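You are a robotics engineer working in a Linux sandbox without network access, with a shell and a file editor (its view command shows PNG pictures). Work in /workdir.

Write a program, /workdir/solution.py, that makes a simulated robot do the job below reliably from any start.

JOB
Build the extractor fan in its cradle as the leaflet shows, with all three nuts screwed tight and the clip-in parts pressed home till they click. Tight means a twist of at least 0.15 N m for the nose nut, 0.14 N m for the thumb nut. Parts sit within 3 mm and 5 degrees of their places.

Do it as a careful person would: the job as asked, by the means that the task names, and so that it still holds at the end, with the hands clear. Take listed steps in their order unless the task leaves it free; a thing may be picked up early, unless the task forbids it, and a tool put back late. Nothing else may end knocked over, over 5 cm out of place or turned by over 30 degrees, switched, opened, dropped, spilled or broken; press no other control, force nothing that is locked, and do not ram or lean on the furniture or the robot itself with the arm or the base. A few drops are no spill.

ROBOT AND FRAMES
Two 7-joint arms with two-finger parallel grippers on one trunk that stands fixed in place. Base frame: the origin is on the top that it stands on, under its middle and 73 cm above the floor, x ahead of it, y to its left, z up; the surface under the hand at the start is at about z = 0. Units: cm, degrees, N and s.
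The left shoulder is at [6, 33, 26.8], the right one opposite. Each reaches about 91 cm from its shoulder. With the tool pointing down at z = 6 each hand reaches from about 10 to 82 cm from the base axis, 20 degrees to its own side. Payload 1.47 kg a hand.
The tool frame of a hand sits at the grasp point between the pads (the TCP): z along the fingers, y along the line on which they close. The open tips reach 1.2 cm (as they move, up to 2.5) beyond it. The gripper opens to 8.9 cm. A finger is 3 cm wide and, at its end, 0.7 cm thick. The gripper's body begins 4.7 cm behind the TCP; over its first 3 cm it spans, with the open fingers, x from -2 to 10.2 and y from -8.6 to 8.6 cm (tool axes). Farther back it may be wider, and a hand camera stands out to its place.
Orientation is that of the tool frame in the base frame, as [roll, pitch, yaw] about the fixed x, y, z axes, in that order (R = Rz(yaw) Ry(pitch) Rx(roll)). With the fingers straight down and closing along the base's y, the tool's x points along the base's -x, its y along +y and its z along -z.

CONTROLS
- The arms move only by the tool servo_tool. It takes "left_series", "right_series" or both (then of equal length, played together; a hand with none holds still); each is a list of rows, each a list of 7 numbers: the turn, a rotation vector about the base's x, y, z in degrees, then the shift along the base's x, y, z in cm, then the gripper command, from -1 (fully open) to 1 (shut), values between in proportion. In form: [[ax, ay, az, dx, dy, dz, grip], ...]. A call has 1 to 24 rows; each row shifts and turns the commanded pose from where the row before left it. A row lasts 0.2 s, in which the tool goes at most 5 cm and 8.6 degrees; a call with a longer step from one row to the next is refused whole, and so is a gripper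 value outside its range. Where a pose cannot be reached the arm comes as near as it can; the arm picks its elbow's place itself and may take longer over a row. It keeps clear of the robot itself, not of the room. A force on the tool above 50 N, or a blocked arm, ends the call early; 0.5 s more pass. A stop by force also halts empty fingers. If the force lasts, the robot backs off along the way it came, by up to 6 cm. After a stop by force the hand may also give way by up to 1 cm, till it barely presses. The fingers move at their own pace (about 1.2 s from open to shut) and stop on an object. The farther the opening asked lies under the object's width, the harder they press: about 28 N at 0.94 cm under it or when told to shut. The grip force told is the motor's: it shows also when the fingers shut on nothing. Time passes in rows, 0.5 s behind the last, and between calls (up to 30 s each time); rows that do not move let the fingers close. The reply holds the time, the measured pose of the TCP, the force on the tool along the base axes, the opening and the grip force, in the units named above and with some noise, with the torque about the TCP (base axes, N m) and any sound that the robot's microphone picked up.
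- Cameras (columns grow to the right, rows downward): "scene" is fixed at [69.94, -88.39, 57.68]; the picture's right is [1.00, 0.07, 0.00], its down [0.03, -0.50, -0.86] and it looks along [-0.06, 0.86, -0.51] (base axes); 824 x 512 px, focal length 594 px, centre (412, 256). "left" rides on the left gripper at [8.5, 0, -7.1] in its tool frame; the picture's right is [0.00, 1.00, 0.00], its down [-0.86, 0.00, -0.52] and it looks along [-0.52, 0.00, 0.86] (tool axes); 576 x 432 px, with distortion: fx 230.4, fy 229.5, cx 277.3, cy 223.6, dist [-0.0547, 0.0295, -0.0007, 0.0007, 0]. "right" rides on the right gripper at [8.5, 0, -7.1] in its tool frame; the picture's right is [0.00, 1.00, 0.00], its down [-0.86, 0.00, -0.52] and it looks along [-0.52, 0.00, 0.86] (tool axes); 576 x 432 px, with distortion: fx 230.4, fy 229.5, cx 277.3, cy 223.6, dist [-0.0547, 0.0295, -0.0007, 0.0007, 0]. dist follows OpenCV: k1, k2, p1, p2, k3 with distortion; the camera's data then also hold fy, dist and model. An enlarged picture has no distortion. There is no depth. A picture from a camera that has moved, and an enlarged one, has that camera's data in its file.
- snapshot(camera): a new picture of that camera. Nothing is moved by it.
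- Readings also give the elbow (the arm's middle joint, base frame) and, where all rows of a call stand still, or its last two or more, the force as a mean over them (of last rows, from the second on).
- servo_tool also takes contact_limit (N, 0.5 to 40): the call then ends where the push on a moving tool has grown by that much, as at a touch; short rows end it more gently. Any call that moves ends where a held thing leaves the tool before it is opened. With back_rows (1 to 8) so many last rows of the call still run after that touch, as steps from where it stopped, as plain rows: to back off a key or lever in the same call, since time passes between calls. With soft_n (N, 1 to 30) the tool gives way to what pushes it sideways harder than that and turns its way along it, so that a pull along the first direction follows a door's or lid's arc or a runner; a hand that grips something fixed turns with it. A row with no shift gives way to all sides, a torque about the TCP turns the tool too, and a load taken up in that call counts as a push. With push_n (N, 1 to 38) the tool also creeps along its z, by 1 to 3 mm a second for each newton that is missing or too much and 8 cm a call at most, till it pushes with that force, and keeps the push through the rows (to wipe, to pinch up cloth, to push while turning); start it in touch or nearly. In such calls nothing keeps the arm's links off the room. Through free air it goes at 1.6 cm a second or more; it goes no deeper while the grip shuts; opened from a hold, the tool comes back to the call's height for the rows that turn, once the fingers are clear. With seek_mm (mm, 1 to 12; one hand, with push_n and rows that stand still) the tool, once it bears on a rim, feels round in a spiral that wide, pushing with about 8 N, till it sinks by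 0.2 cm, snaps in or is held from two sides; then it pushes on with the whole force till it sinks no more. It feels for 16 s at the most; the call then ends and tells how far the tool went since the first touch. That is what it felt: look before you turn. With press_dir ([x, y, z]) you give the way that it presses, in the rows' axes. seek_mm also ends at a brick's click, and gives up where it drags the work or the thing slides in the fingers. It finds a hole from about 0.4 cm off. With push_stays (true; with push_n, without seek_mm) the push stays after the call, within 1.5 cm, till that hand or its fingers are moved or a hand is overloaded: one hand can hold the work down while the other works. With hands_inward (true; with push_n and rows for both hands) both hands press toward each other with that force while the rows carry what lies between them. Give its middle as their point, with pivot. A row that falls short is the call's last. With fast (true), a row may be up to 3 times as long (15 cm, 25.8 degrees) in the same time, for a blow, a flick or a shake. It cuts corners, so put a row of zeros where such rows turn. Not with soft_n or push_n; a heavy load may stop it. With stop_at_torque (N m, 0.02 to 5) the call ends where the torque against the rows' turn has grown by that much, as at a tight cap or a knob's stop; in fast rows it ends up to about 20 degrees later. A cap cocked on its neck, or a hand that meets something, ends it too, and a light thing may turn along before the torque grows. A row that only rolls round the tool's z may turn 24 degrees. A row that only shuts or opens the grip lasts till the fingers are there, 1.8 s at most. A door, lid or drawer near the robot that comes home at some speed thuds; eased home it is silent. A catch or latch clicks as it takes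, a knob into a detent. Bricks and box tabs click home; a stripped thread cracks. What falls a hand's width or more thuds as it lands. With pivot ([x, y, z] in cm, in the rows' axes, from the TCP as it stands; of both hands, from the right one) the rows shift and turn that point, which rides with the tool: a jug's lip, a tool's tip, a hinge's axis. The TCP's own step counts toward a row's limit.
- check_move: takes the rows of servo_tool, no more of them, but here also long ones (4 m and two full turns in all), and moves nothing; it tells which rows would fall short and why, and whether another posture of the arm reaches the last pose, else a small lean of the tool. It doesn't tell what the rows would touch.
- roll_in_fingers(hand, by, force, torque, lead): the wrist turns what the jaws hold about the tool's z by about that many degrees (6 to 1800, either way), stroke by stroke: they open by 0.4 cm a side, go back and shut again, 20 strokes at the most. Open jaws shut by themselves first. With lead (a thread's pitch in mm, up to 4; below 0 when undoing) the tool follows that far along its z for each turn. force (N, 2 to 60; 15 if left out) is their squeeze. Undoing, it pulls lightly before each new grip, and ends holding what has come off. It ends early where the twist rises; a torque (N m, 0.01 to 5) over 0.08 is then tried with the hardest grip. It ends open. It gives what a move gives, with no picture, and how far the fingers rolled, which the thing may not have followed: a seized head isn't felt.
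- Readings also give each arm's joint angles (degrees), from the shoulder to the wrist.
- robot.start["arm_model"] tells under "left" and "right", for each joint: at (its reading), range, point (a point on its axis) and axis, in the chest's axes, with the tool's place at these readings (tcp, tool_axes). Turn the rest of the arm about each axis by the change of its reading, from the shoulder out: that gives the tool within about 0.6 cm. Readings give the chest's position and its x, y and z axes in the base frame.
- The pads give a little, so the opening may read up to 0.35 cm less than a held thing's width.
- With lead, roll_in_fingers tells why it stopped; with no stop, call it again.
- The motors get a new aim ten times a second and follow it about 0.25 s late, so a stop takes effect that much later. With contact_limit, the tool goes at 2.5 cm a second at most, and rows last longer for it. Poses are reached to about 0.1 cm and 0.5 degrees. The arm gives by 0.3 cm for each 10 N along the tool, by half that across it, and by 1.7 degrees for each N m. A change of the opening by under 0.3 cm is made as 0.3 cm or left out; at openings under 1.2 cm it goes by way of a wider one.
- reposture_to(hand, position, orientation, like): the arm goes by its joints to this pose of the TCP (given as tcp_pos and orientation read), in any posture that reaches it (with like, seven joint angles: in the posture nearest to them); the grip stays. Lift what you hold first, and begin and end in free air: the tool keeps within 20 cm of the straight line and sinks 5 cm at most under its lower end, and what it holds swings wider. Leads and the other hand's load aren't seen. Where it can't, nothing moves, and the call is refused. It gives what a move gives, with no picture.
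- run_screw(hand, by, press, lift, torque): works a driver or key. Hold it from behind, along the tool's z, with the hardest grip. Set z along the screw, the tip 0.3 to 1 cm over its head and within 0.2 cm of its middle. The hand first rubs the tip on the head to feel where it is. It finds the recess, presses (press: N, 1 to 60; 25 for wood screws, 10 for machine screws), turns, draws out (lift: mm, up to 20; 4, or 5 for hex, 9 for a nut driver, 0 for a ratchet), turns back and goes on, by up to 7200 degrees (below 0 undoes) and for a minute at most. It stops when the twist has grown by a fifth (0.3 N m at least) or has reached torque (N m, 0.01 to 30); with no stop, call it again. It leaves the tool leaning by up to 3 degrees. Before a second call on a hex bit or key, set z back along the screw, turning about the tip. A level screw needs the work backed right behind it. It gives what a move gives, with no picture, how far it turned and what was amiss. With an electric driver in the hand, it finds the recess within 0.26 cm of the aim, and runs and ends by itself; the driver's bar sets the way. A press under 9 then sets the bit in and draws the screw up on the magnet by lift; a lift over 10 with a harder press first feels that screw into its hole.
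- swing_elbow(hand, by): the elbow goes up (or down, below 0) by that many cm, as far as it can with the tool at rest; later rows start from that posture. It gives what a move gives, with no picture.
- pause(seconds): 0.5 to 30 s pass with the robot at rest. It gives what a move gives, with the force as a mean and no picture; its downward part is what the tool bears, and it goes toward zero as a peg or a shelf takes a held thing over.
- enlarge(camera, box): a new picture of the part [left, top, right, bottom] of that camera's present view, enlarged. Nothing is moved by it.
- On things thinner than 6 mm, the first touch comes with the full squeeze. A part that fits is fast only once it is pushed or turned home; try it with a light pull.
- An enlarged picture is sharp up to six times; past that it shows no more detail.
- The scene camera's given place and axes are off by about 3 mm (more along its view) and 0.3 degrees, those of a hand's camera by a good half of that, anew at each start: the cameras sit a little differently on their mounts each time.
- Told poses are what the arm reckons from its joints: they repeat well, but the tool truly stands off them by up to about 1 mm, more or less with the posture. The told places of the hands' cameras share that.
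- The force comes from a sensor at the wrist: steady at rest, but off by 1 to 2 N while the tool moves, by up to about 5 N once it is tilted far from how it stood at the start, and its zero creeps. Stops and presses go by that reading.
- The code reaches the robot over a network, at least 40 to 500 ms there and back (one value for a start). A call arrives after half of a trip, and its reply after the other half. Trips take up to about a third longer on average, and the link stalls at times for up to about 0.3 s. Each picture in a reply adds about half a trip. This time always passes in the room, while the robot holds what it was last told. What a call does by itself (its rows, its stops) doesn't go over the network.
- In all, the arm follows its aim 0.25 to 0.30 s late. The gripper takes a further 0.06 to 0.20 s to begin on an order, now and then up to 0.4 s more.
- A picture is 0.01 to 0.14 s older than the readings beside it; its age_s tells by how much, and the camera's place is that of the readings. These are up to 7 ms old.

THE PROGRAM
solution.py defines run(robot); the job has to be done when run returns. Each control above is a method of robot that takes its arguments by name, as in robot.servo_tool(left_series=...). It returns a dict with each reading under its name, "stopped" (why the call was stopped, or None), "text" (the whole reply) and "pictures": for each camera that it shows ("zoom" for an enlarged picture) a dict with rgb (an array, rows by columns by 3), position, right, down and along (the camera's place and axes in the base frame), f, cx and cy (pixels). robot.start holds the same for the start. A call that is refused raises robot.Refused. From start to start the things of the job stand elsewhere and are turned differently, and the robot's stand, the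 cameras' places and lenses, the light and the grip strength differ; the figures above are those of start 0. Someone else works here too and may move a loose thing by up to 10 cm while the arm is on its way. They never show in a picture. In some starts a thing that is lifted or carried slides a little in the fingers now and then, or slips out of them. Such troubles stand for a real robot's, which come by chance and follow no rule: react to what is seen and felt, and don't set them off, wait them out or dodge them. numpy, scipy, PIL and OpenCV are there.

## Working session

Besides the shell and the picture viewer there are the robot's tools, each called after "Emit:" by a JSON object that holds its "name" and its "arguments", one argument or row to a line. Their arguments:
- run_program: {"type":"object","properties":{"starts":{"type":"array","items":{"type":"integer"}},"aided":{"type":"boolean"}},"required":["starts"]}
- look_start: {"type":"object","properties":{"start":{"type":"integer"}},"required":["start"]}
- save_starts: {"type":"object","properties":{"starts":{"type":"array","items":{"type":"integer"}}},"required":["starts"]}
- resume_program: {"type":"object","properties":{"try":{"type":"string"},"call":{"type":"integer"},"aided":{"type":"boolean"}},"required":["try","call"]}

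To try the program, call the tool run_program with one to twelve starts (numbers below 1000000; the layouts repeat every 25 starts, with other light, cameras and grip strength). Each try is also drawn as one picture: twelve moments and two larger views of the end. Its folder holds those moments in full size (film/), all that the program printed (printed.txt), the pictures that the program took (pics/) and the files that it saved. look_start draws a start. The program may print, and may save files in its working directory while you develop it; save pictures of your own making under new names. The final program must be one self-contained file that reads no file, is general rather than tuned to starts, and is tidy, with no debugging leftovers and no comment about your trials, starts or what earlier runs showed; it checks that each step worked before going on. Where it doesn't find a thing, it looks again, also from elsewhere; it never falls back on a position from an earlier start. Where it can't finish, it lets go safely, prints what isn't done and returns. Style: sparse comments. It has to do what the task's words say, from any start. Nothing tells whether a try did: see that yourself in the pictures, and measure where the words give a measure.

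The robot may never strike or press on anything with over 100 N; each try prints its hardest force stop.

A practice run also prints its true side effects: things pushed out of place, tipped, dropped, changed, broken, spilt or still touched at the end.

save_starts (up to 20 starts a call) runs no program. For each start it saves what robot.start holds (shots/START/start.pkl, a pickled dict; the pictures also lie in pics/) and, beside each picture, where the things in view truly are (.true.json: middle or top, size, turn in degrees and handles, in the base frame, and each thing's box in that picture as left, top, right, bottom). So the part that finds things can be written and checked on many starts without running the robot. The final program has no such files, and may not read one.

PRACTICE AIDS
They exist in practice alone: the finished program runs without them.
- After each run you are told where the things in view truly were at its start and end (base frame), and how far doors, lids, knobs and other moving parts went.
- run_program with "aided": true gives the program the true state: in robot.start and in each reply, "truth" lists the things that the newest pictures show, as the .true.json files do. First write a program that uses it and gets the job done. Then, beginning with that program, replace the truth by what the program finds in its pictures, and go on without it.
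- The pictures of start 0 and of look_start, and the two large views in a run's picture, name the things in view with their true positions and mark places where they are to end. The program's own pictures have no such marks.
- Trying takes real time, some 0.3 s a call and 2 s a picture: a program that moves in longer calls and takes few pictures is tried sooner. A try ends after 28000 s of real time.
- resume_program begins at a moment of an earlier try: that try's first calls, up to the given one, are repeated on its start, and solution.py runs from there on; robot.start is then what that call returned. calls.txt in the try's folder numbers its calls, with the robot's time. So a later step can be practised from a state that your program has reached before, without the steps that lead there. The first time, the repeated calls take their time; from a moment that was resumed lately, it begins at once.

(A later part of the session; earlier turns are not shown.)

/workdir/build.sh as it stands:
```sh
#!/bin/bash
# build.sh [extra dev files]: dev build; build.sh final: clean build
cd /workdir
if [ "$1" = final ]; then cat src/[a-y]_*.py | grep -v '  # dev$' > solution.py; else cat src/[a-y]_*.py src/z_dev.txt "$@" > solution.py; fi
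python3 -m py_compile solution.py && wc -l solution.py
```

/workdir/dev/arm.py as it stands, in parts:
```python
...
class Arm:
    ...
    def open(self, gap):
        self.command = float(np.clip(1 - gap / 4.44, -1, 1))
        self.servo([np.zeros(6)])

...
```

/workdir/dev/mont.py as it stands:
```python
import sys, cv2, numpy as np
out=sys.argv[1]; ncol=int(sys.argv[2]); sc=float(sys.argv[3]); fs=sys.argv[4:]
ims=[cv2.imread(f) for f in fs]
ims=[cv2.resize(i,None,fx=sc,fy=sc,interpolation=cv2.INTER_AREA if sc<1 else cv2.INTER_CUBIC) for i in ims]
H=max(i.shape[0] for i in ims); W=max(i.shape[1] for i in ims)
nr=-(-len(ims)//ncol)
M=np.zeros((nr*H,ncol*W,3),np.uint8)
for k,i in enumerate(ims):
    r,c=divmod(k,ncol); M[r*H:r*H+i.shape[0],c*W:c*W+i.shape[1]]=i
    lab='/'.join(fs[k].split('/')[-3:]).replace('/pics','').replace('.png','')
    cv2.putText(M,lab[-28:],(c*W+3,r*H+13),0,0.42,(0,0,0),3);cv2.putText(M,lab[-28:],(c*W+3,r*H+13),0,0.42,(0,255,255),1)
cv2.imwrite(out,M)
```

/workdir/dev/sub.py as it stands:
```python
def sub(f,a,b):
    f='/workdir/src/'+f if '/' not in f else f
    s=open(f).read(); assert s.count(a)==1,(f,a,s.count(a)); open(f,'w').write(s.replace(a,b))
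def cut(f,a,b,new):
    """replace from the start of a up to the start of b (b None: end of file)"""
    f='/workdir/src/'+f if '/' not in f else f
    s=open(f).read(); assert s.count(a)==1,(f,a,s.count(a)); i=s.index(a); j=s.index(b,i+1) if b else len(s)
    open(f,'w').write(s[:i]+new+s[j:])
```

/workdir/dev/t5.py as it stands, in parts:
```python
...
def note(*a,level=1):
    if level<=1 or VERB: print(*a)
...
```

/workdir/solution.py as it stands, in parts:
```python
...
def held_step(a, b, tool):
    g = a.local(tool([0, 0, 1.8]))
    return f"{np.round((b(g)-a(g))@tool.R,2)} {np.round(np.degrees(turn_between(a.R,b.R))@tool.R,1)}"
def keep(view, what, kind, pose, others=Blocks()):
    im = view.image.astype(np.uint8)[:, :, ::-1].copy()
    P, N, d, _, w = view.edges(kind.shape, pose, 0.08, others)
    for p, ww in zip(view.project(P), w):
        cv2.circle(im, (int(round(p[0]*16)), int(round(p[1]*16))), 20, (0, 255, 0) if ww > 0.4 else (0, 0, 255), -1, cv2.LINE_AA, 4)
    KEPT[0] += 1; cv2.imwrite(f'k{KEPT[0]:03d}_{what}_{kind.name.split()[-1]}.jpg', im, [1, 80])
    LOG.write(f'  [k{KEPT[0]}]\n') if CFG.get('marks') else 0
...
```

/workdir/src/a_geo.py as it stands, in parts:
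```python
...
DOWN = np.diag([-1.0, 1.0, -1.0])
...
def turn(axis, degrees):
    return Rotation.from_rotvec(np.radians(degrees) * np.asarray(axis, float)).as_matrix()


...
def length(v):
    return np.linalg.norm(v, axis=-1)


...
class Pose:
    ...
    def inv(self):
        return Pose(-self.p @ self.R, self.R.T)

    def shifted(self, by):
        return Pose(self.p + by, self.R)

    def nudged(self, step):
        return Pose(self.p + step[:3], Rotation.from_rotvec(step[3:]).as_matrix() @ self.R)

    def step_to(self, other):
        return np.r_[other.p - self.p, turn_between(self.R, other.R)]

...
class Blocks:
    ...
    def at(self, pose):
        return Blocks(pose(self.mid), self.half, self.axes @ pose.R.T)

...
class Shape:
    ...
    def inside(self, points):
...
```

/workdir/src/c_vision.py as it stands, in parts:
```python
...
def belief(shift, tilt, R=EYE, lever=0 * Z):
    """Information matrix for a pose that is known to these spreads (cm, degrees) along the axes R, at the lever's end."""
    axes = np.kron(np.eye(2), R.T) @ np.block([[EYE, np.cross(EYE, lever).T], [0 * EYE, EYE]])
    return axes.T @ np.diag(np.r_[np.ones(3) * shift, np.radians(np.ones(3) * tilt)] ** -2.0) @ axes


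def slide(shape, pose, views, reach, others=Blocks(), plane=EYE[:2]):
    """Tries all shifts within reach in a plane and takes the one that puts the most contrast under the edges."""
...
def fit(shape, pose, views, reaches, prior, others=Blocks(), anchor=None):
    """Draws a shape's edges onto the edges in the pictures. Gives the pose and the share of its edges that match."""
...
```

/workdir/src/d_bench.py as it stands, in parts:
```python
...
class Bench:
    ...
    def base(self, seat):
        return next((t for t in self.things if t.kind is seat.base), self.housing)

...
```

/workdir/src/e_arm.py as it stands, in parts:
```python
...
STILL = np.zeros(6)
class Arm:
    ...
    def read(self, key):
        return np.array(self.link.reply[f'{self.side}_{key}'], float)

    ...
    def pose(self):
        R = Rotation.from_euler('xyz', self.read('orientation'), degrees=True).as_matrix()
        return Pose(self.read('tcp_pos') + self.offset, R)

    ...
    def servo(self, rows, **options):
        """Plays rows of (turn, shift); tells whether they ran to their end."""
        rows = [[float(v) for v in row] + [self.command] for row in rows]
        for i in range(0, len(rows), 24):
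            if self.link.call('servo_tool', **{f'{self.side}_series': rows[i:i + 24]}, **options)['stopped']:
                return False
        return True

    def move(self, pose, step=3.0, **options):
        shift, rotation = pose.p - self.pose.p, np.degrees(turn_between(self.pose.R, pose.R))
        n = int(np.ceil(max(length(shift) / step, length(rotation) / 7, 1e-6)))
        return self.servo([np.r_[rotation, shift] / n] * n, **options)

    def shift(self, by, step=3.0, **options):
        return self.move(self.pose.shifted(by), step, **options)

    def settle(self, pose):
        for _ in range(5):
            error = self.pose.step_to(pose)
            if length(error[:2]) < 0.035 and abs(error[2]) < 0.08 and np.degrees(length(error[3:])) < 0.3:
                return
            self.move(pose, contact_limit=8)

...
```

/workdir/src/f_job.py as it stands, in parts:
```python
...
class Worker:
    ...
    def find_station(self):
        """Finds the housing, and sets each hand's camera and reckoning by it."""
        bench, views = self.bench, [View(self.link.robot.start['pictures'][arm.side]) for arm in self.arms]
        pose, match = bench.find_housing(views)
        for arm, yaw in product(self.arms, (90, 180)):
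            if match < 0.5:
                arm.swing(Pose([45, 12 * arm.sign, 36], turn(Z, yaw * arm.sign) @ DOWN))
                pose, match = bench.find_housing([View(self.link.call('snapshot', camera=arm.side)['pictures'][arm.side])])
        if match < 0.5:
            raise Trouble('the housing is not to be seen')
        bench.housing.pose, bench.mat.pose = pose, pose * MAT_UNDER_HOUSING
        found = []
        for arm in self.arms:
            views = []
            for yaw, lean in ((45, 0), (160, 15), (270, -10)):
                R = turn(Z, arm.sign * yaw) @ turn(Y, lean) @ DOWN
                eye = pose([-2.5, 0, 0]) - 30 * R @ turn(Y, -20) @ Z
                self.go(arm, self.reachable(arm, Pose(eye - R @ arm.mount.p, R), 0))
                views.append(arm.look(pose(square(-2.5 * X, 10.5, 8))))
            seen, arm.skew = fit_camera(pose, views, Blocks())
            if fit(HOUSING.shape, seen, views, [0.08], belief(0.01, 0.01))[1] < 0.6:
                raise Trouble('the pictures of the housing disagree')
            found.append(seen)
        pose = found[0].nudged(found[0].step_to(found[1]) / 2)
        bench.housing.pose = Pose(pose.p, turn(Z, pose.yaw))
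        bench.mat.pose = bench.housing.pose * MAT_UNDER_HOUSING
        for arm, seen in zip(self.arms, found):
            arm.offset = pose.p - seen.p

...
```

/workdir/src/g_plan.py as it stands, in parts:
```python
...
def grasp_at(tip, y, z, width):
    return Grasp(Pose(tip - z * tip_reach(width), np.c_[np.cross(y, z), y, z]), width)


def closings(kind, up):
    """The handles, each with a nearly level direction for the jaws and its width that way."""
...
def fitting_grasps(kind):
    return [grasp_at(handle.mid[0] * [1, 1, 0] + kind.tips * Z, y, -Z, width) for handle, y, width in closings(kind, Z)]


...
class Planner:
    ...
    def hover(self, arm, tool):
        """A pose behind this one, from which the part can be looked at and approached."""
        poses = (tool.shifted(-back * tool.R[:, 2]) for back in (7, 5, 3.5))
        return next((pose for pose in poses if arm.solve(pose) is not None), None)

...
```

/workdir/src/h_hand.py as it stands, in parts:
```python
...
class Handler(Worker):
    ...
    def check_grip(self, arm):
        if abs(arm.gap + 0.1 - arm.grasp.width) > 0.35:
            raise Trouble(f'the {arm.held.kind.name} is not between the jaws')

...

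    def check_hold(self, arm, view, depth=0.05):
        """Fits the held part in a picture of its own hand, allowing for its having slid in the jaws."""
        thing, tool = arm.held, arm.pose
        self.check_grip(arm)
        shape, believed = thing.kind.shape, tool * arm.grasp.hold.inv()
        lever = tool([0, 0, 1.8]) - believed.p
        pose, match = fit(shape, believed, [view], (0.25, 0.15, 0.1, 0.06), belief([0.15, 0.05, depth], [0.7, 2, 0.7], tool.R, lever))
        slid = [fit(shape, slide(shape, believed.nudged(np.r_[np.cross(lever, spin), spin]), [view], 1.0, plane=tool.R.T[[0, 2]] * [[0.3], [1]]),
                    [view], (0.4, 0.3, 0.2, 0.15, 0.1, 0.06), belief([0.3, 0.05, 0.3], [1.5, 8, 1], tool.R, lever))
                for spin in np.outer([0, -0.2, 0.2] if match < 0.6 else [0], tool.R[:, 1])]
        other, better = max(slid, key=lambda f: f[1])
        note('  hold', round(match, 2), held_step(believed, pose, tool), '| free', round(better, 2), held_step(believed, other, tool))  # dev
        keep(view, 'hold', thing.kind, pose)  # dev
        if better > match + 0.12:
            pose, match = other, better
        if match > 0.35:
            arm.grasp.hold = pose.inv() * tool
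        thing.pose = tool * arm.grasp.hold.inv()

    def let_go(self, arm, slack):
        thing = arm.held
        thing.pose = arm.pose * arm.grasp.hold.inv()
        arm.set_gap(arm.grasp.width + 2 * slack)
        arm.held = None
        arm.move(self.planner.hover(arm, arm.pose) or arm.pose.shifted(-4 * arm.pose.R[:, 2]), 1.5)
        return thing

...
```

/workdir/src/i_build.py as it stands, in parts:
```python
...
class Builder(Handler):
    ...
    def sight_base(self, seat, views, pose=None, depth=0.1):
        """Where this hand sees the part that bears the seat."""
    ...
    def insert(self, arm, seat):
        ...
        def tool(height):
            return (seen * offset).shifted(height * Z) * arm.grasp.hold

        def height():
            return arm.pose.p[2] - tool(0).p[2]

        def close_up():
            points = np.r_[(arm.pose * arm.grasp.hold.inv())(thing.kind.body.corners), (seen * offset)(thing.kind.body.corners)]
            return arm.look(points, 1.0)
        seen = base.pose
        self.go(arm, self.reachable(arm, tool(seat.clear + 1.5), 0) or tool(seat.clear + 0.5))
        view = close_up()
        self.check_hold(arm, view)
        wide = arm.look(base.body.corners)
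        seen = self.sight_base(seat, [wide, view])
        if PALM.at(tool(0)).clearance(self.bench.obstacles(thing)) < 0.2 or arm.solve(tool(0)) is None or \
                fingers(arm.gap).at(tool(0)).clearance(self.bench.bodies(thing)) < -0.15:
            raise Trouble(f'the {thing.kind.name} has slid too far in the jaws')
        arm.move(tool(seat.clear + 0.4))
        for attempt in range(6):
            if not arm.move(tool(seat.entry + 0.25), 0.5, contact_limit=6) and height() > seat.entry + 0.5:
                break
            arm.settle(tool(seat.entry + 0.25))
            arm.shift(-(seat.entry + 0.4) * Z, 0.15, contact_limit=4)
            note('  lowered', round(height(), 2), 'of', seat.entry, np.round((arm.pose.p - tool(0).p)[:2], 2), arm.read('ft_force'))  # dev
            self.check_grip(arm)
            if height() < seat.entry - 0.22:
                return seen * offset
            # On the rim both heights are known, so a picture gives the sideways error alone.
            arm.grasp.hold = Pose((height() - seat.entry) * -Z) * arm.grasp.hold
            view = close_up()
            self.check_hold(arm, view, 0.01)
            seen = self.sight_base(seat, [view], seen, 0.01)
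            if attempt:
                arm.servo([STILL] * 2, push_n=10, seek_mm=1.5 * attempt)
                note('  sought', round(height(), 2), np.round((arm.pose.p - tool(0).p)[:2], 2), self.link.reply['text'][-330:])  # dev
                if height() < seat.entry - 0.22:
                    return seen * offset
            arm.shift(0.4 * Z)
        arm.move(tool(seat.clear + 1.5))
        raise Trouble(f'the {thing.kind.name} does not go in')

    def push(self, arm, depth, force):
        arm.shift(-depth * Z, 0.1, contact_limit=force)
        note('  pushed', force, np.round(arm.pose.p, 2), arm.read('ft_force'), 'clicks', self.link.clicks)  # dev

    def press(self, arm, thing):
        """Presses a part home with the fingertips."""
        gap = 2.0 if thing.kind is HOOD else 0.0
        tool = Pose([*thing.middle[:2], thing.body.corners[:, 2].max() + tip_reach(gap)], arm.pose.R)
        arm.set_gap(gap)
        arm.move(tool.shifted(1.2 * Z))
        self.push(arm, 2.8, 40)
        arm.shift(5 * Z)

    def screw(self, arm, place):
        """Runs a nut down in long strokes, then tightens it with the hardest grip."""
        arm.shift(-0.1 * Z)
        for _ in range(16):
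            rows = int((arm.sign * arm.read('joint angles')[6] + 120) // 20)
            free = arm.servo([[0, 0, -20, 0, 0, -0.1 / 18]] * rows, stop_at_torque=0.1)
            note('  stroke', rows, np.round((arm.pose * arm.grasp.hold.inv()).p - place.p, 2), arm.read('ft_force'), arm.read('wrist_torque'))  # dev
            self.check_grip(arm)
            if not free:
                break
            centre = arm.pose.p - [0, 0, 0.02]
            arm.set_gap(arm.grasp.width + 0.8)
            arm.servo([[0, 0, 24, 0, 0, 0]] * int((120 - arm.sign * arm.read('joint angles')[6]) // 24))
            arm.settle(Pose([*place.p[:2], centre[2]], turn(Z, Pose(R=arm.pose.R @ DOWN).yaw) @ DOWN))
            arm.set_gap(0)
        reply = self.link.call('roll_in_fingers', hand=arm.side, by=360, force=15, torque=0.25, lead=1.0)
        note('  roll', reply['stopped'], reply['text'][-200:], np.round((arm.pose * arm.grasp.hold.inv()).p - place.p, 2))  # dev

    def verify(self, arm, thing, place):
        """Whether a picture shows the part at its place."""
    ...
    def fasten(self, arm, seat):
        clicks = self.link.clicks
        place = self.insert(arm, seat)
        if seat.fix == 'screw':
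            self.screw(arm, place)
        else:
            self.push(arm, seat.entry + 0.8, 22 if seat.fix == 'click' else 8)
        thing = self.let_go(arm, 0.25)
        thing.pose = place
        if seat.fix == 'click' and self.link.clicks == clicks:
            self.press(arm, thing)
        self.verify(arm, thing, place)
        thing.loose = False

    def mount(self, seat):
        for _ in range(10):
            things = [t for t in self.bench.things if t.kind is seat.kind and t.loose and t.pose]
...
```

```bash
cd /workdir && python3 - <<'EOF'
exec(open('/workdir/dev/sub.py').read())
sub('i_build.py',"""        self.push(arm, 2.8, 40)
        arm.shift(5 * Z)
""","""        self.push(arm, 2.8, 40)
        arm.withdraw(tool.shifted(6 * Z))
""")
sub('e_arm.py',"""    def settle(self, pose):""","""    def withdraw(self, pose):
        \"\"\"Backs out of a contact, which the robot may take for a loss of what it held and stop at.\"\"\"
        any(self.move(pose, 1.5) for _ in range(3))

    def settle(self, pose):""")
sub('h_hand.py',"arm.move(self.planner.hover(arm, arm.pose) or arm.pose.shifted(-4 * arm.pose.R[:, 2]), 1.5)","arm.withdraw(self.planner.hover(arm, arm.pose) or arm.pose.shifted(-4 * arm.pose.R[:, 2]))")
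sub('i_build.py',"reply['stopped'], reply['text'][-200:], ","")
EOF
echo '{"stop": 8, "resume": "/workdir/runs/020_start3/ck04.pkl"}' > dev/cfg.json; ./build.sh
```

```text
1660 solution.py
```

Emit:
{"name": "resume_program", "arguments": {
  "try": "020_start3",
  "call": 235
}}

```text
start 3: the program ran to its end; ended at 946 s after 341 calls; force stops 0; side effects: xf cover is still touched; picture: runs/021_start3/film.png
truly, at the start (base frame, cm): fan motor middle [68.5, 18.8, 4.9], turned -8.0 degrees; impeller middle [41.9, 14.1, 2.6], turned -16.0 degrees; front frame middle [47.6, -26.8, 3.4], turned 88.0 degrees; motor hood middle [54.8, 16.0, 2.2], turned 90.0 degrees; nose nut middle [68.7, 26.5, 2.2], turned -161.0 degrees; terminal block middle [42.5, -44.0, 2.0], turned 153.0 degrees; capacitor middle [35.2, -37.4, 0.9], turned 170.0 degrees; timer module middle [29.2, -34.8, 0.6], turned -113.0 degrees; wiring cover middle [62.3, -29.5, 3.0], turned 90.0 degrees; pilot lens middle [68.8, -31.3, 2.0], turned 142.0 degrees; thumb nut middle [63.3, 12.0, 2.1], turned 90.0 degrees; thumb nut middle [63.3, 17.2, 2.1], turned 90.0 degrees; grille slat middle [62.3, 27.5, 2.0], turned 90.0 degrees; grille slat middle [57.8, 27.5, 2.0], turned 90.0 degrees; grille slat middle [53.3, 27.5, 2.0], turned 90.0 degrees; grille slat middle [48.8, 27.5, 2.0], turned 90.0 degrees
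truly, at the end (base frame, cm): fan motor middle [55.3, -7.5, 5.6], turned -89.0 degrees; impeller middle [55.3, -7.5, 6.9], turned -85.0 degrees; front frame middle [47.6, -26.8, 3.4], turned 88.0 degrees; motor hood middle [55.3, -7.5, 4.3], turned -90.0 degrees; nose nut middle [55.3, -7.5, 9.2], turned 156.0 degrees; terminal block middle [44.7, -12.1, 8.4], turned -89.0 degrees; capacitor middle [44.8, -7.5, 8.6], turned -122.0 degrees; timer module middle [43.8, -3.2, 8.7], turned -90.0 degrees; wiring cover middle [33.9, 50.0, 32.3], turned -50.0 degrees; pilot lens middle [68.8, -31.3, 2.0], turned 142.0 degrees; thumb nut middle [63.3, 12.0, 2.1], turned 90.0 degrees; thumb nut middle [63.3, 17.2, 2.1], turned 90.0 degrees; grille slat middle [62.3, 27.5, 2.0], turned 90.0 degrees; grille slat middle [57.8, 27.5, 2.0], turned 90.0 degrees; grille slat middle [53.3, 27.5, 2.0], turned 90.0 degrees; grille slat middle [48.8, 27.5, 2.0], turned 90.0 degrees
Stopped: the wiring cover does not go in. Not fitted: wiring cover, front frame, thumb nut, thumb nut, pilot lens, slat, slat, slat, slat, slat
```

```bash
cd /workdir; grep -v '^found' runs/021_start3/log.txt | cut -c1-200 | head -90; ls runs/021_start3/k*.jpg | head -20
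```

```text
== step 4 timer module call 236 t=408
refused [ 25.19 -34.11  17.44] [-177.5   24.8 -178.9]
  confirm timer module 0.87 [ 28.01 -34.29   0.59] [90.   0.  66.5] [-0.05  0.08 -0.01]
  top -2
t=423 timer module left slack 0.6 lean 5 -> [43.01 10.45  1.78] [  90.    -0.  -143.5]
  confirm timer module 0.9 [ 30.33 -35.29   0.58] [  90.    -0.  -113.3] [ 0.03 -0.   -0.01]
  top 0
  took timer module left 2.48 2.5
  hold 0.87 [0.07 0.04 0.01] [-0.1  1.8 -0.2] | free 0.89 [0.05 0.04 0.02] [-0.2  2.1 -0.3]
  down [0.06 0.   0.06]
  confirm timer module 0.92 [43.15 10.43  1.78] [  90.     0.  -143.9] [ 0.09 -0.03 -0.  ]
  top 0
t=457 timer module right slack 0.6 lean 55 -> [47.27 11.46  1.18] [ 0.   0.  96.1]
  confirm timer module 0.88 [43.22 10.35  1.79] [  90.    -0.  -143.9] [ 0.07 -0.08  0.01]
  top 1
  took timer module right 3.6 3.6
  hold 0.89 [-0.09 -0.02  0.  ] [0.  1.5 0. ] | free 0.88 [-0.29 -0.    0.08] [-0.   6.7  0. ]
  down [ 0.03 -0.   -0.02]
  confirm timer module 0.91 [47.28 11.46  1.18] [-0.   0.  96.3] [-0.02  0.01 -0.  ]
  top 0
t=490 timer module left slack 0.6 lean 0 -> None
  confirm timer module 0.91 [47.28 11.55  1.17] [-0.  -0.  96.1] [-0.    0.09 -0.01]
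  top 1
  took timer module left 3.6 3.6
  hold 0.69 [-0.15  0.05 -0.  ] [-0.2  1.2 -0.1] | free 0.89 [-0.37  0.09  0.21] [ 0.   4.1 -0.1]
  base 0.9 [-0.01 -0.02 -0.01] [ 0.11 -0.05 -0.2 ]
  lowered 0.6 of 0.8 [-0.03  0.01] [ 0.  -0.1 -0.2]
  hold 0.88 [-0.17  0.   -0.  ] [-0.1  0.5  0.1] | free 0.91 [-0.07  0.02 -0.11] [ 0.   0.1 -0. ]
  base 0.77 [-0.02 -0.01 -0.01] [ 0.13 -0.05 -0.21]
  lowered 0.43 of 0.8 [-0.02 -0.04] [ 0.2 -0.5  0.2]
  pushed 22 [45.41 -3.11 11.61] [-0.1  0.6  1.5] clicks 0
  pushed 40 [44.8  -3.21 11.68] [-6.5  6.7 21. ] clicks 0
  verify 0.53 [-0.01 -0.01  0.01] [ 0.1 -1.3 -0.5]
== step 5 capacitor call 321 t=552
  confirm capacitor 0.9 [ 35.41 -36.15   0.94] [90.   0.  -9.2] [0.01 0.03 0.04]
  top 2
t=560 capacitor right slack 0.6 lean 0 -> [ 52.49 -45.31   2.09] [90.   0.  -9.2]
  confirm capacitor 0.79 [ 35.41 -36.14   0.88] [90.   0.  -9.6] [-0.01  0.01 -0.05]
  top 1
  took capacitor right 2.48 2.5
  hold 0.84 [-0.01 -0.08  0.02] [-0.2  0.  -0.1] | free 0.78 [-0.2  -0.1   0.21] [-0.5  0.1 -0.2]
  down [ 0.03  0.02 -0.02]
  confirm capacitor 0.85 [ 52.56 -45.27   2.08] [90.   0.2 -9.2] [ 0.05  0.01 -0.  ]
  top 1
t=586 capacitor right slack 0.6 lean 55 -> [ 52.29 -46.54   1.18] [  0.    0.  -69.4]
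  confirm capacitor 0.92 [ 52.56 -45.25   2.09] [90.   0.2 -9.1] [0.   0.03 0.  ]
  top 1
  took capacitor right 1.81 1.8
  hold 0.52 [-0.1  -0.03  0.01] [ 0.3  0.9 -0.1] | free 0.83 [-0.1  -0.06 -0.12] [-0.4 -0.   0.6]
  down [-0.02  0.06  0.06]
  confirm capacitor 0.91 [ 52.2  -46.55   1.18] [ -0.    0.  -69.3] [-0.07 -0.06 -0.  ]
  top 1
t=613 capacitor right slack 0.6 lean 0 -> None
  confirm capacitor 0.93 [ 52.37 -46.5    1.18] [ -0.    0.  -69.3] [ 0.17  0.04 -0.  ]
  top 1
  took capacitor right 1.76 1.8
  hold 0.86 [ 0.04 -0.07  0.01] [-0.1  0.   0. ] | free 0.87 [ 0.02 -0.07  0.03] [-0.2  0.1  0. ]
  base 0.88 [-0.06 -0.01 -0.02] [ 0.04 -0.06 -0.04]
  lowered 0.66 of 0.8 [0.01 0.02] [ 0.3 -0.4  0.8]
  hold 0.89 [-0.13  0.03 -0.  ] [-0.   0.6 -0. ] | free 0.9 [ 0.02  0.04 -0.16] [ 0.1 -0.  -0. ]
  base 0.76 [-0.02 -0.01 -0.02] [ 0.03 -0.06 -0.18]
  lowered 0.63 of 0.8 [-0.04  0.04] [ 0.3 -0.2  0.7]
  hold 0.76 [-0.15 -0.01 -0.  ] [0.1 0.6 0. ] | free 0.9 [ 0.1  -0.01 -0.29] [ 0.2 -1.   0. ]
  base 0.75 [-0.02  0.07 -0.03] [ 0.02 -0.08 -0.33]
  sought 0.36 [ 0.04 -0.03] ght_joint angles: [29.1, 8.4, 4.3, 127.4, -0.7, 44.4, 3.5]
right_elbow: [14.11, -28.09, 55.0]
right joints allow a turn about the tool's z of: [170.0, -180.0]
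the right tool went since the first touch: [-0.01, -0.01, -0.22]
chest position: [-0.0, -0.0, 26.81]
chest axes: [[1.0, 0.0, 0.0001], [0.0, 1.0, 0.0], [-0.0001, 0.0, 1.0]]
    ['heard: snap']
  pushed 22 [44.81 -7.46 10.83] [2.1 0.1 0.8] clicks 1
  verify 0.71 [ 0.01 -0.03 -0.21] [ 1.6 -1.4  0. ]
== step 6 terminal block call 391 t=670
  confirm terminal block 0.92 [ 41.96 -45.04   2.01] [ 90.    0.  153.7] [ 0.03 -0.01  0.02]
  top 2
t=676 terminal block right slack 0.6 lean 0 -> [ 46.19 -44.61   1.98] [90.  -0.  93.7]
  confirm terminal block 0.94 [ 41.98 -45.02   1.98] [ 90.   -0.  153.4] [ 0.02  0.02 -0.03]
  top 0
  took terminal block right 0.0 2.2
TROUBLE the terminal block is not between the jaws
  confirm terminal block 0.9 [ 46.99 -48.83   2.02] [ 90.    0.  155.6] [0.01 0.04 0.03]
  top 2
t=701 terminal block right slack 0.6 lean 0 -> [ 47.19 -45.65   1.98] [90.  -0.  95.6]
  confirm terminal block 0.93 [ 46.99 -48.85   1.98] [ 90.   -0.  155.2] [-0.   -0.01 -0.04]
  top 0
  took terminal block right 2.2 2.2
  hold 0.66 [-0.1   0.01  0.  ] [-0.1  0.1  0.1] | free 0.85 [-0.17 -0.11  0.08] [-0.7 -0.2  0.2]
  down [ 0.01 -0.06 -0.07]
  confirm terminal block 0.91 [ 47.11 -45.76   1.98] [90.   0.  95.7] [-0.09 -0.04 -0.  ]
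runs/021_start3/k001_hold_module.jpg
runs/021_start3/k002_hold_module.jpg
runs/021_start3/k003_hold_module.jpg
runs/021_start3/k004_base_housing.jpg
runs/021_start3/k005_hold_module.jpg
runs/021_start3/k006_base_housing.jpg
runs/021_start3/k007_verify_module.jpg
runs/021_start3/k008_hold_capacitor.jpg
runs/021_start3/k009_hold_capacitor.jpg
runs/021_start3/k010_hold_capacitor.jpg
runs/021_start3/k011_base_housing.jpg
runs/021_start3/k012_hold_capacitor.jpg
runs/021_start3/k013_base_housing.jpg
runs/021_start3/k014_hold_capacitor.jpg
runs/021_start3/k015_base_housing.jpg
runs/021_start3/k016_verify_capacitor.jpg
runs/021_start3/k017_hold_block.jpg
runs/021_start3/k018_hold_block.jpg
runs/021_start3/k019_hold_block.jpg
runs/021_start3/k020_base_housing.jpg
```

```bash
cd /workdir && grep -v '^found' runs/021_start3/log.txt | grep -v -E '^(right_|left_|right joints|chest|left joints)' | cut -c1-130 | sed -n '86,135p'; cd runs/021_start3; python3 ../../dev/mont.py /tmp/m.png 4 0.62 k003* k005* k006* k007* k010* k012* k016* k019*
```

```text
  confirm terminal block 0.91 [ 47.11 -45.76   1.98] [90.   0.  95.7] [-0.09 -0.04 -0.  ]
  top 0
t=722 terminal block right slack 0.6 lean 35 -> [ 53.29 -45.54   1.18] [  0.    0.  155.7]
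  confirm terminal block 0.89 [ 47.02 -45.79   1.97] [90.  -0.  95.5] [-0.09 -0.03 -0.01]
  top 1
  took terminal block right 3.0 3.0
  hold 0.82 [ 0.12 -0.    0.02] [ 0.1 -0.9 -0.1] | free 0.88 [-0.06 -0.02  0.25] [ 0.4 -1.7 -0.2]
  down [ 0.02 -0.04  0.03]
  confirm terminal block 0.91 [ 53.36 -45.56   1.18] [  0.    0.  155.3] [0.06 0.02 0.  ]
  top 1
t=748 terminal block right slack 0.6 lean 0 -> None
  confirm terminal block 0.9 [ 53.35 -45.61   1.18] [  0.   -0.  155.4] [-0.01 -0.06  0.  ]
  top 1
  took terminal block right 3.0 3.0
  hold 0.84 [-0.    0.01  0.02] [ 0.1  2.9 -0.1] | free 0.89 [-0.13 -0.07  0.17] [-0.1  3.5 -0.1]
  base 0.91 [-0.02 -0.01  0.01] [-0.04  0.01  0.05]
  lowered 0.7 of 0.8 [ 0.04 -0.01] [ 0.2 -0.1  0.3]
  hold 0.78 [-0.08 -0.03  0.  ] [0.1 0.6 0.1] | free 0.91 [-0.12 -0.07  0.04] [-0.2  0.7 -0. ]
  base 0.83 [-0.06 -0.02  0.01] [-0.04 -0.01  0.01]
  lowered 0.55 of 0.8 [-0.06  0.  ] [ 0.4 -0.3  0.1]
  pushed 22 [ 44.9  -12.2   10.88] [-2.  -1.   3.3] clicks 1
    ['heard: snap']
  pushed 40 [ 44.78 -12.12  11.93] [-14.7  -7.4  36.4] clicks 2
  verify 0.89 [-0.02  0.01  0.07] [-0.5  1.6  0.6]
== step 7 wiring cover call 478 t=804
t=804 wiring cover right slack 0.6 lean 0 -> None
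  confirm wiring cover 0.95 [ 62.26 -29.55   1.2 ] [-0.  -0.   0.1] [ 0.01 -0.02 -0.05]
  took wiring cover right 4.63 4.7
  hold 0.88 [-0.01 -0.06  0.01] [-0.3  0.1 -0. ] | free 0.87 [-0.01 -0.06  0.02] [-0.6  0.1 -0.1]
  base 0.91 [-0.01 -0.03  0.  ] [0.07 0.02 0.18]
TROUBLE the wiring cover does not go in
  hold 0.93 [ 0.    0.06 -0.01] [ 0.3  0.1 -0.1] | free 0.93 [ 0.01  0.05 -0.01] [ 0.5  0.1 -0.1]
  down [-0.04  0.01  0.01]
  confirm wiring cover 0.95 [47.25 11.52  1.19] [-0. -0.  0.] [0.02 0.04 0.  ]
t=842 wiring cover left slack 0.6 lean 0 -> None
  confirm wiring cover 0.95 [47.32 11.54  1.19] [-0.   0.  -0.2] [0.07 0.02 0.  ]
  took wiring cover left 4.68 4.7
  hold 0.84 [0.14 0.06 0.02] [ 0.2  0.1 -0.1] | free 0.74 [ 0.24  0.04 -0.04] [ 0.6 -0.8 -0. ]
  base 0.96 [ 0.03 -0.05  0.01] [-0.02  0.   -0.03]
TROUBLE the wiring cover does not go in
  hold 0.89 [ 0.01 -0.05  0.01] [-0.2 -0.2  0.1] | free 0.92 [ 0.   -0.05  0.04] [-0.7 -0.2  0.1]
  down [ 0.03 -0.01 -0.01]
  confirm wiring cover 0.94 [47.37 11.44  1.19] [ -0.    0.  120.1] [ 0.07 -0.    0.01]
t=886 wiring cover left slack 0.6 lean 0 -> None
  confirm wiring cover 0.95 [47.34 11.44  1.19] [ -0.    0.  120.1] [-0.02  0.   -0.  ]
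  took wiring cover left 4.63 4.7
  hold 0.87 [0.05 0.07 0.04] [ 0.2 -0.1  0. ] | free 0.84 [0.04 0.06 0.11] [ 0.7  0.2 -0. ]
  base 0.94 [ 0.03 -0.04  0.01] [-0.03  0.02 -0.01]
TROUBLE the wiring cover does not go in
  hold 0.91 [-0.02 -0.07 -0.01] [-0.3 -0.   0. ] | free 0.9 [-0.02 -0.06 -0.03] [-1. -0.  0.]
```

View /tmp/m.png

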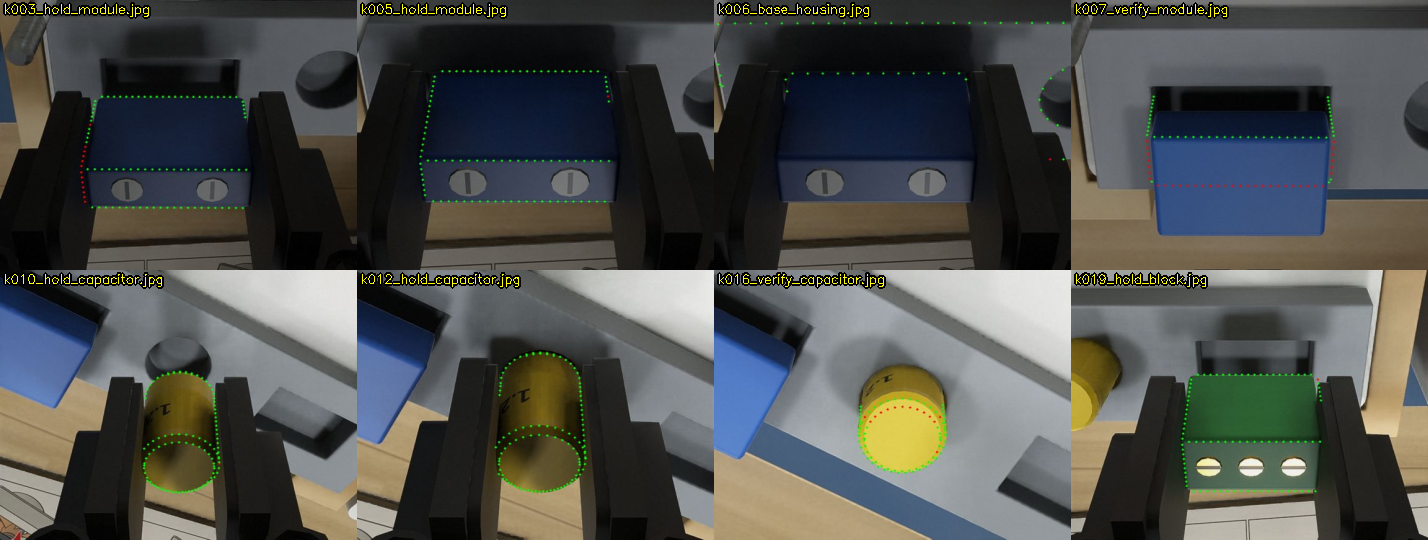

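```bash
cd /workdir && python3 - <<'EOF'
exec(open('/workdir/dev/sub.py').read())
cut('h_hand.py',"    def check_hold(self","    def let_go(self","""    def check_hold(self, arm, view):
        \"\"\"Fits the held part in a picture of its own hand: as it was taken, or as having slid down in the jaws.\"\"\"
        self.check_grip(arm)
        thing, tool = arm.held, arm.pose
        shape, believed, axes = thing.kind.shape, tool * arm.grasp.hold.inv(), tool.R.T
        lever = tool([0, 0, 1.8]) - believed.p
        pose, match = fit(shape, slide(shape, believed, [view], 0.25, plane=axes[:2] * [[1], [0.6]]), [view], (0.15, 0.1, 0.06),
                          belief([0.15, 0.1, 0.01], [0.5, 0.5, 0.7], tool.R, lever), anchor=believed)
        slid = []
        for spin in np.outer([0, -0.15, 0.15, -0.35, 0.35] if match < 0.6 else [0], axes[1]):
            start = believed.nudged(np.r_[np.cross(lever, spin) - 0.5 * Z, spin])
            slid.append(fit(shape, slide(shape, start, [view], 0.9, plane=[0.15 * axes[1], Z]), [view], (0.3, 0.2, 0.15, 0.1, 0.06),
                            belief([0.02, 0.1, 0.5], [1.5, 5, 1], tool.R, lever)))
        other, better = max(slid, key=lambda f: f[1])
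        step = believed.step_to(other)
        note('  hold', round(match, 2), held_step(believed, pose, tool), '| slid', round(better, 2), held_step(believed, other, tool))  # dev
        if better > match + 0.08 and (abs(step[2]) > 0.25 or np.degrees(length(step[3:])) * thing.kind.radius > 8):
            pose, match = other, better
        keep(view, 'hold', thing.kind, pose)  # dev
        if match > 0.35:
            arm.grasp.hold = pose.inv() * tool
        thing.pose = tool * arm.grasp.hold.inv()

""")
sub('g_plan.py',"""    return [grasp_at(handle.mid[0] * [1, 1, 0] + kind.tips * Z, y, -Z, width) for handle, y, width in closings(kind, Z)]
""","""    narrowest = min(width for _, _, width in closings(kind, Z))
    return [grasp_at(handle.mid[0] * [1, 1, 0] + kind.tips * Z, y, -Z, width)
            for handle, y, width in closings(kind, Z) if width < narrowest + 1]
""")
cut('i_build.py',"        for attempt in range(6):\n            if not arm.move(tool(seat.entry","        arm.move(tool(seat.clear + 1.5))","""        for attempt in range(6):
            if not arm.move(tool(seat.entry + 0.25), 0.5, contact_limit=6) and height() > seat.entry + 0.5:
                break
            arm.settle(tool(seat.entry + 0.25))
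            arm.shift(-(seat.entry + 0.4) * Z, 0.15, contact_limit=4)
            note('  lowered', round(height(), 2), 'of', seat.entry, np.round((arm.pose.p - tool(0).p)[:2], 2))  # dev
            self.check_grip(arm)
            touch = height()
            if not inside() and seat.fix == 'click':
                self.push(arm, 1.0, 10)
                note('  firmer', round(height(), 2), np.round((arm.pose.p - tool(0).p)[:2], 2))  # dev
            if not inside() and attempt > 1:
                arm.servo([STILL] * 2, push_n=10, seek_mm=attempt)
                note('  sought', round(height(), 2), np.round((arm.pose.p - tool(0).p)[:2], 2))  # dev
            if inside():
                return seen * offset
            # On the rim the part's height is known, so a picture gives the sideways error alone.
            arm.grasp.hold = arm.grasp.hold.shifted(np.clip(touch + 0.05 - seat.entry, -0.3, 0.3) * Z)
            arm.shift(0.3 * Z)
            view = close_up()
            self.check_hold(arm, view)
            seen = self.sight_base(seat, [view], seen, 0.01)
""")
sub('i_build.py',"""        def close_up():""","""        def inside():
            return height() < max(seat.entry - 0.3, seat.entry / 2) or self.link.clicks > clicks

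        def close_up():""")
sub('i_build.py',"        seen = base.pose\n","        seen, clicks = base.pose, self.link.clicks\n")
sub('i_build.py',"note('  pushed', force, np.round(arm.pose.p, 2), arm.read('ft_force'), 'clicks', self.link.clicks)","note('  pushed', force, np.round(arm.pose.p, 2), arm.read('ft_force'))")
sub('i_build.py',"""        if seat.fix == 'click' and self.link.clicks == clicks:
            self.press(arm, thing)
        self.verify(arm, thing, place)
""","""        self.verify(arm, thing, place)
        if seat.fix == 'click' and self.link.clicks == clicks:
            self.press(arm, thing)
            self.verify(arm, thing, place)
""")
sub('f_job.py',"""            for yaw, lean in ((45, 0), (160, 15), (270, -10)):
                R = turn(Z, arm.sign * yaw) @ turn(Y, lean) @ DOWN
                eye = pose([-2.5, 0, 0]) - 30 * R @ turn(Y, -20) @ Z
""","""            for yaw, lean, distance in ((45, 0, 30), (110, 0, 19.5), (160, 15, 30), (270, -10, 30)):
                R = turn(Z, arm.sign * yaw) @ turn(Y, lean) @ DOWN
                eye = pose([-2.5, 0, 0]) - distance * R @ turn(Y, -20) @ Z
""")
sub('h_hand.py',"plane=[0.15 * axes[1], Z]","plane=np.array([0.15 * axes[1], Z])")
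EOF
echo '{"resume": "/workdir/runs/020_start3/ck04.pkl"}' > dev/cfg.json; ./build.sh
```

```text
1672 solution.py
```

Emit:
{"name": "resume_program", "arguments": {
  "try": "020_start3",
  "call": 235
}}

```text
start 3: the program crashed; ended at 1371 s after 577 calls; force stops 0; side effects: xf slat4 is still touched; picture: runs/022_start3/film.png
truly, at the start (base frame, cm): fan motor middle [68.5, 18.8, 4.9], turned -8.0 degrees; impeller middle [41.9, 14.1, 2.6], turned -16.0 degrees; front frame middle [47.6, -26.8, 3.4], turned 88.0 degrees; motor hood middle [54.8, 16.0, 2.2], turned 90.0 degrees; nose nut middle [68.7, 26.5, 2.2], turned -161.0 degrees; terminal block middle [42.5, -44.0, 2.0], turned 153.0 degrees; capacitor middle [35.2, -37.4, 0.9], turned 170.0 degrees; timer module middle [29.2, -34.8, 0.6], turned -113.0 degrees; wiring cover middle [62.3, -29.5, 3.0], turned 90.0 degrees; pilot lens middle [68.8, -31.3, 2.0], turned 142.0 degrees; thumb nut middle [63.3, 12.0, 2.1], turned 90.0 degrees; thumb nut middle [63.3, 17.2, 2.1], turned 90.0 degrees; grille slat middle [62.3, 27.5, 2.0], turned 90.0 degrees; grille slat middle [57.8, 27.5, 2.0], turned 90.0 degrees; grille slat middle [53.3, 27.5, 2.0], turned 90.0 degrees; grille slat middle [48.8, 27.5, 2.0], turned 90.0 degrees
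truly, at the end (base frame, cm): impeller middle [55.3, -7.6, 6.9], turned -85.0 degrees; front frame middle [55.2, -7.6, 9.3], turned -90.0 degrees; motor hood middle [55.3, -7.6, 4.3], turned -91.0 degrees; nose nut middle [55.3, -7.6, 9.2], turned 156.0 degrees; terminal block middle [44.7, -12.2, 8.4], turned -90.0 degrees; wiring cover middle [44.7, -7.6, 8.9], turned 90.0 degrees; pilot lens middle [44.7, -7.6, 11.0], turned 177.0 degrees; thumb nut middle [48.3, -0.7, 12.4], turned 48.0 degrees; thumb nut middle [62.3, -14.5, 12.4], turned 101.0 degrees; grille slat middle [62.3, 27.5, 2.0], turned 90.0 degrees; grille slat middle [57.8, 27.5, 2.0], turned 90.0 degrees; grille slat middle [53.3, 27.5, 2.0], turned 90.0 degrees; grille slat middle [48.8, 27.5, 2.0], turned 90.0 degrees; grille slat middle [44.4, 27.5, 6.0], turned 90.0 degrees; small yellow t-shirt middle [24.3, -47.9, 2.8], its own corners (two of the hem, then the upper outer ends) [[30.6, -49.7, 0.2], [27.7, -41.0, 0.2], [24.7, -38.3, 0.1], [28.7, -56.1, 0.1]], the middle of its top edge [14.3, -45.8, 0.2], 20% lying open; fan housing middle [52.8, -7.6, 7.0], turned 90.0 degrees
Traceback (most recent call last):
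  File "solution.py", line 1612, in run
    builder.build()
    ~~~~~~~~~~~~~^^
  File "solution.py", line 1592, in build
    self.mount(seat)
    ~~~~~~~~~~^^^^^^
  File "solution.py", line 1568, in mount
    return self.fasten(arm, seat)
           ~~~~~~~~~~~^^^^^^^^^^^
  File "solution.py", line 1540, in fasten
    place = self.insert(arm, seat)
  File "solution.py", line 1448, in insert
    offset = seat.pose * self.planner.seatings(arm, thing, seat, arm.grasp)[0]
                         ~~~~~~~~~~~~~~~~~~~~~~~~~~~~~~~~~~~~~~~~~~~~~~~~~~^^^
IndexError: list index out of range
```

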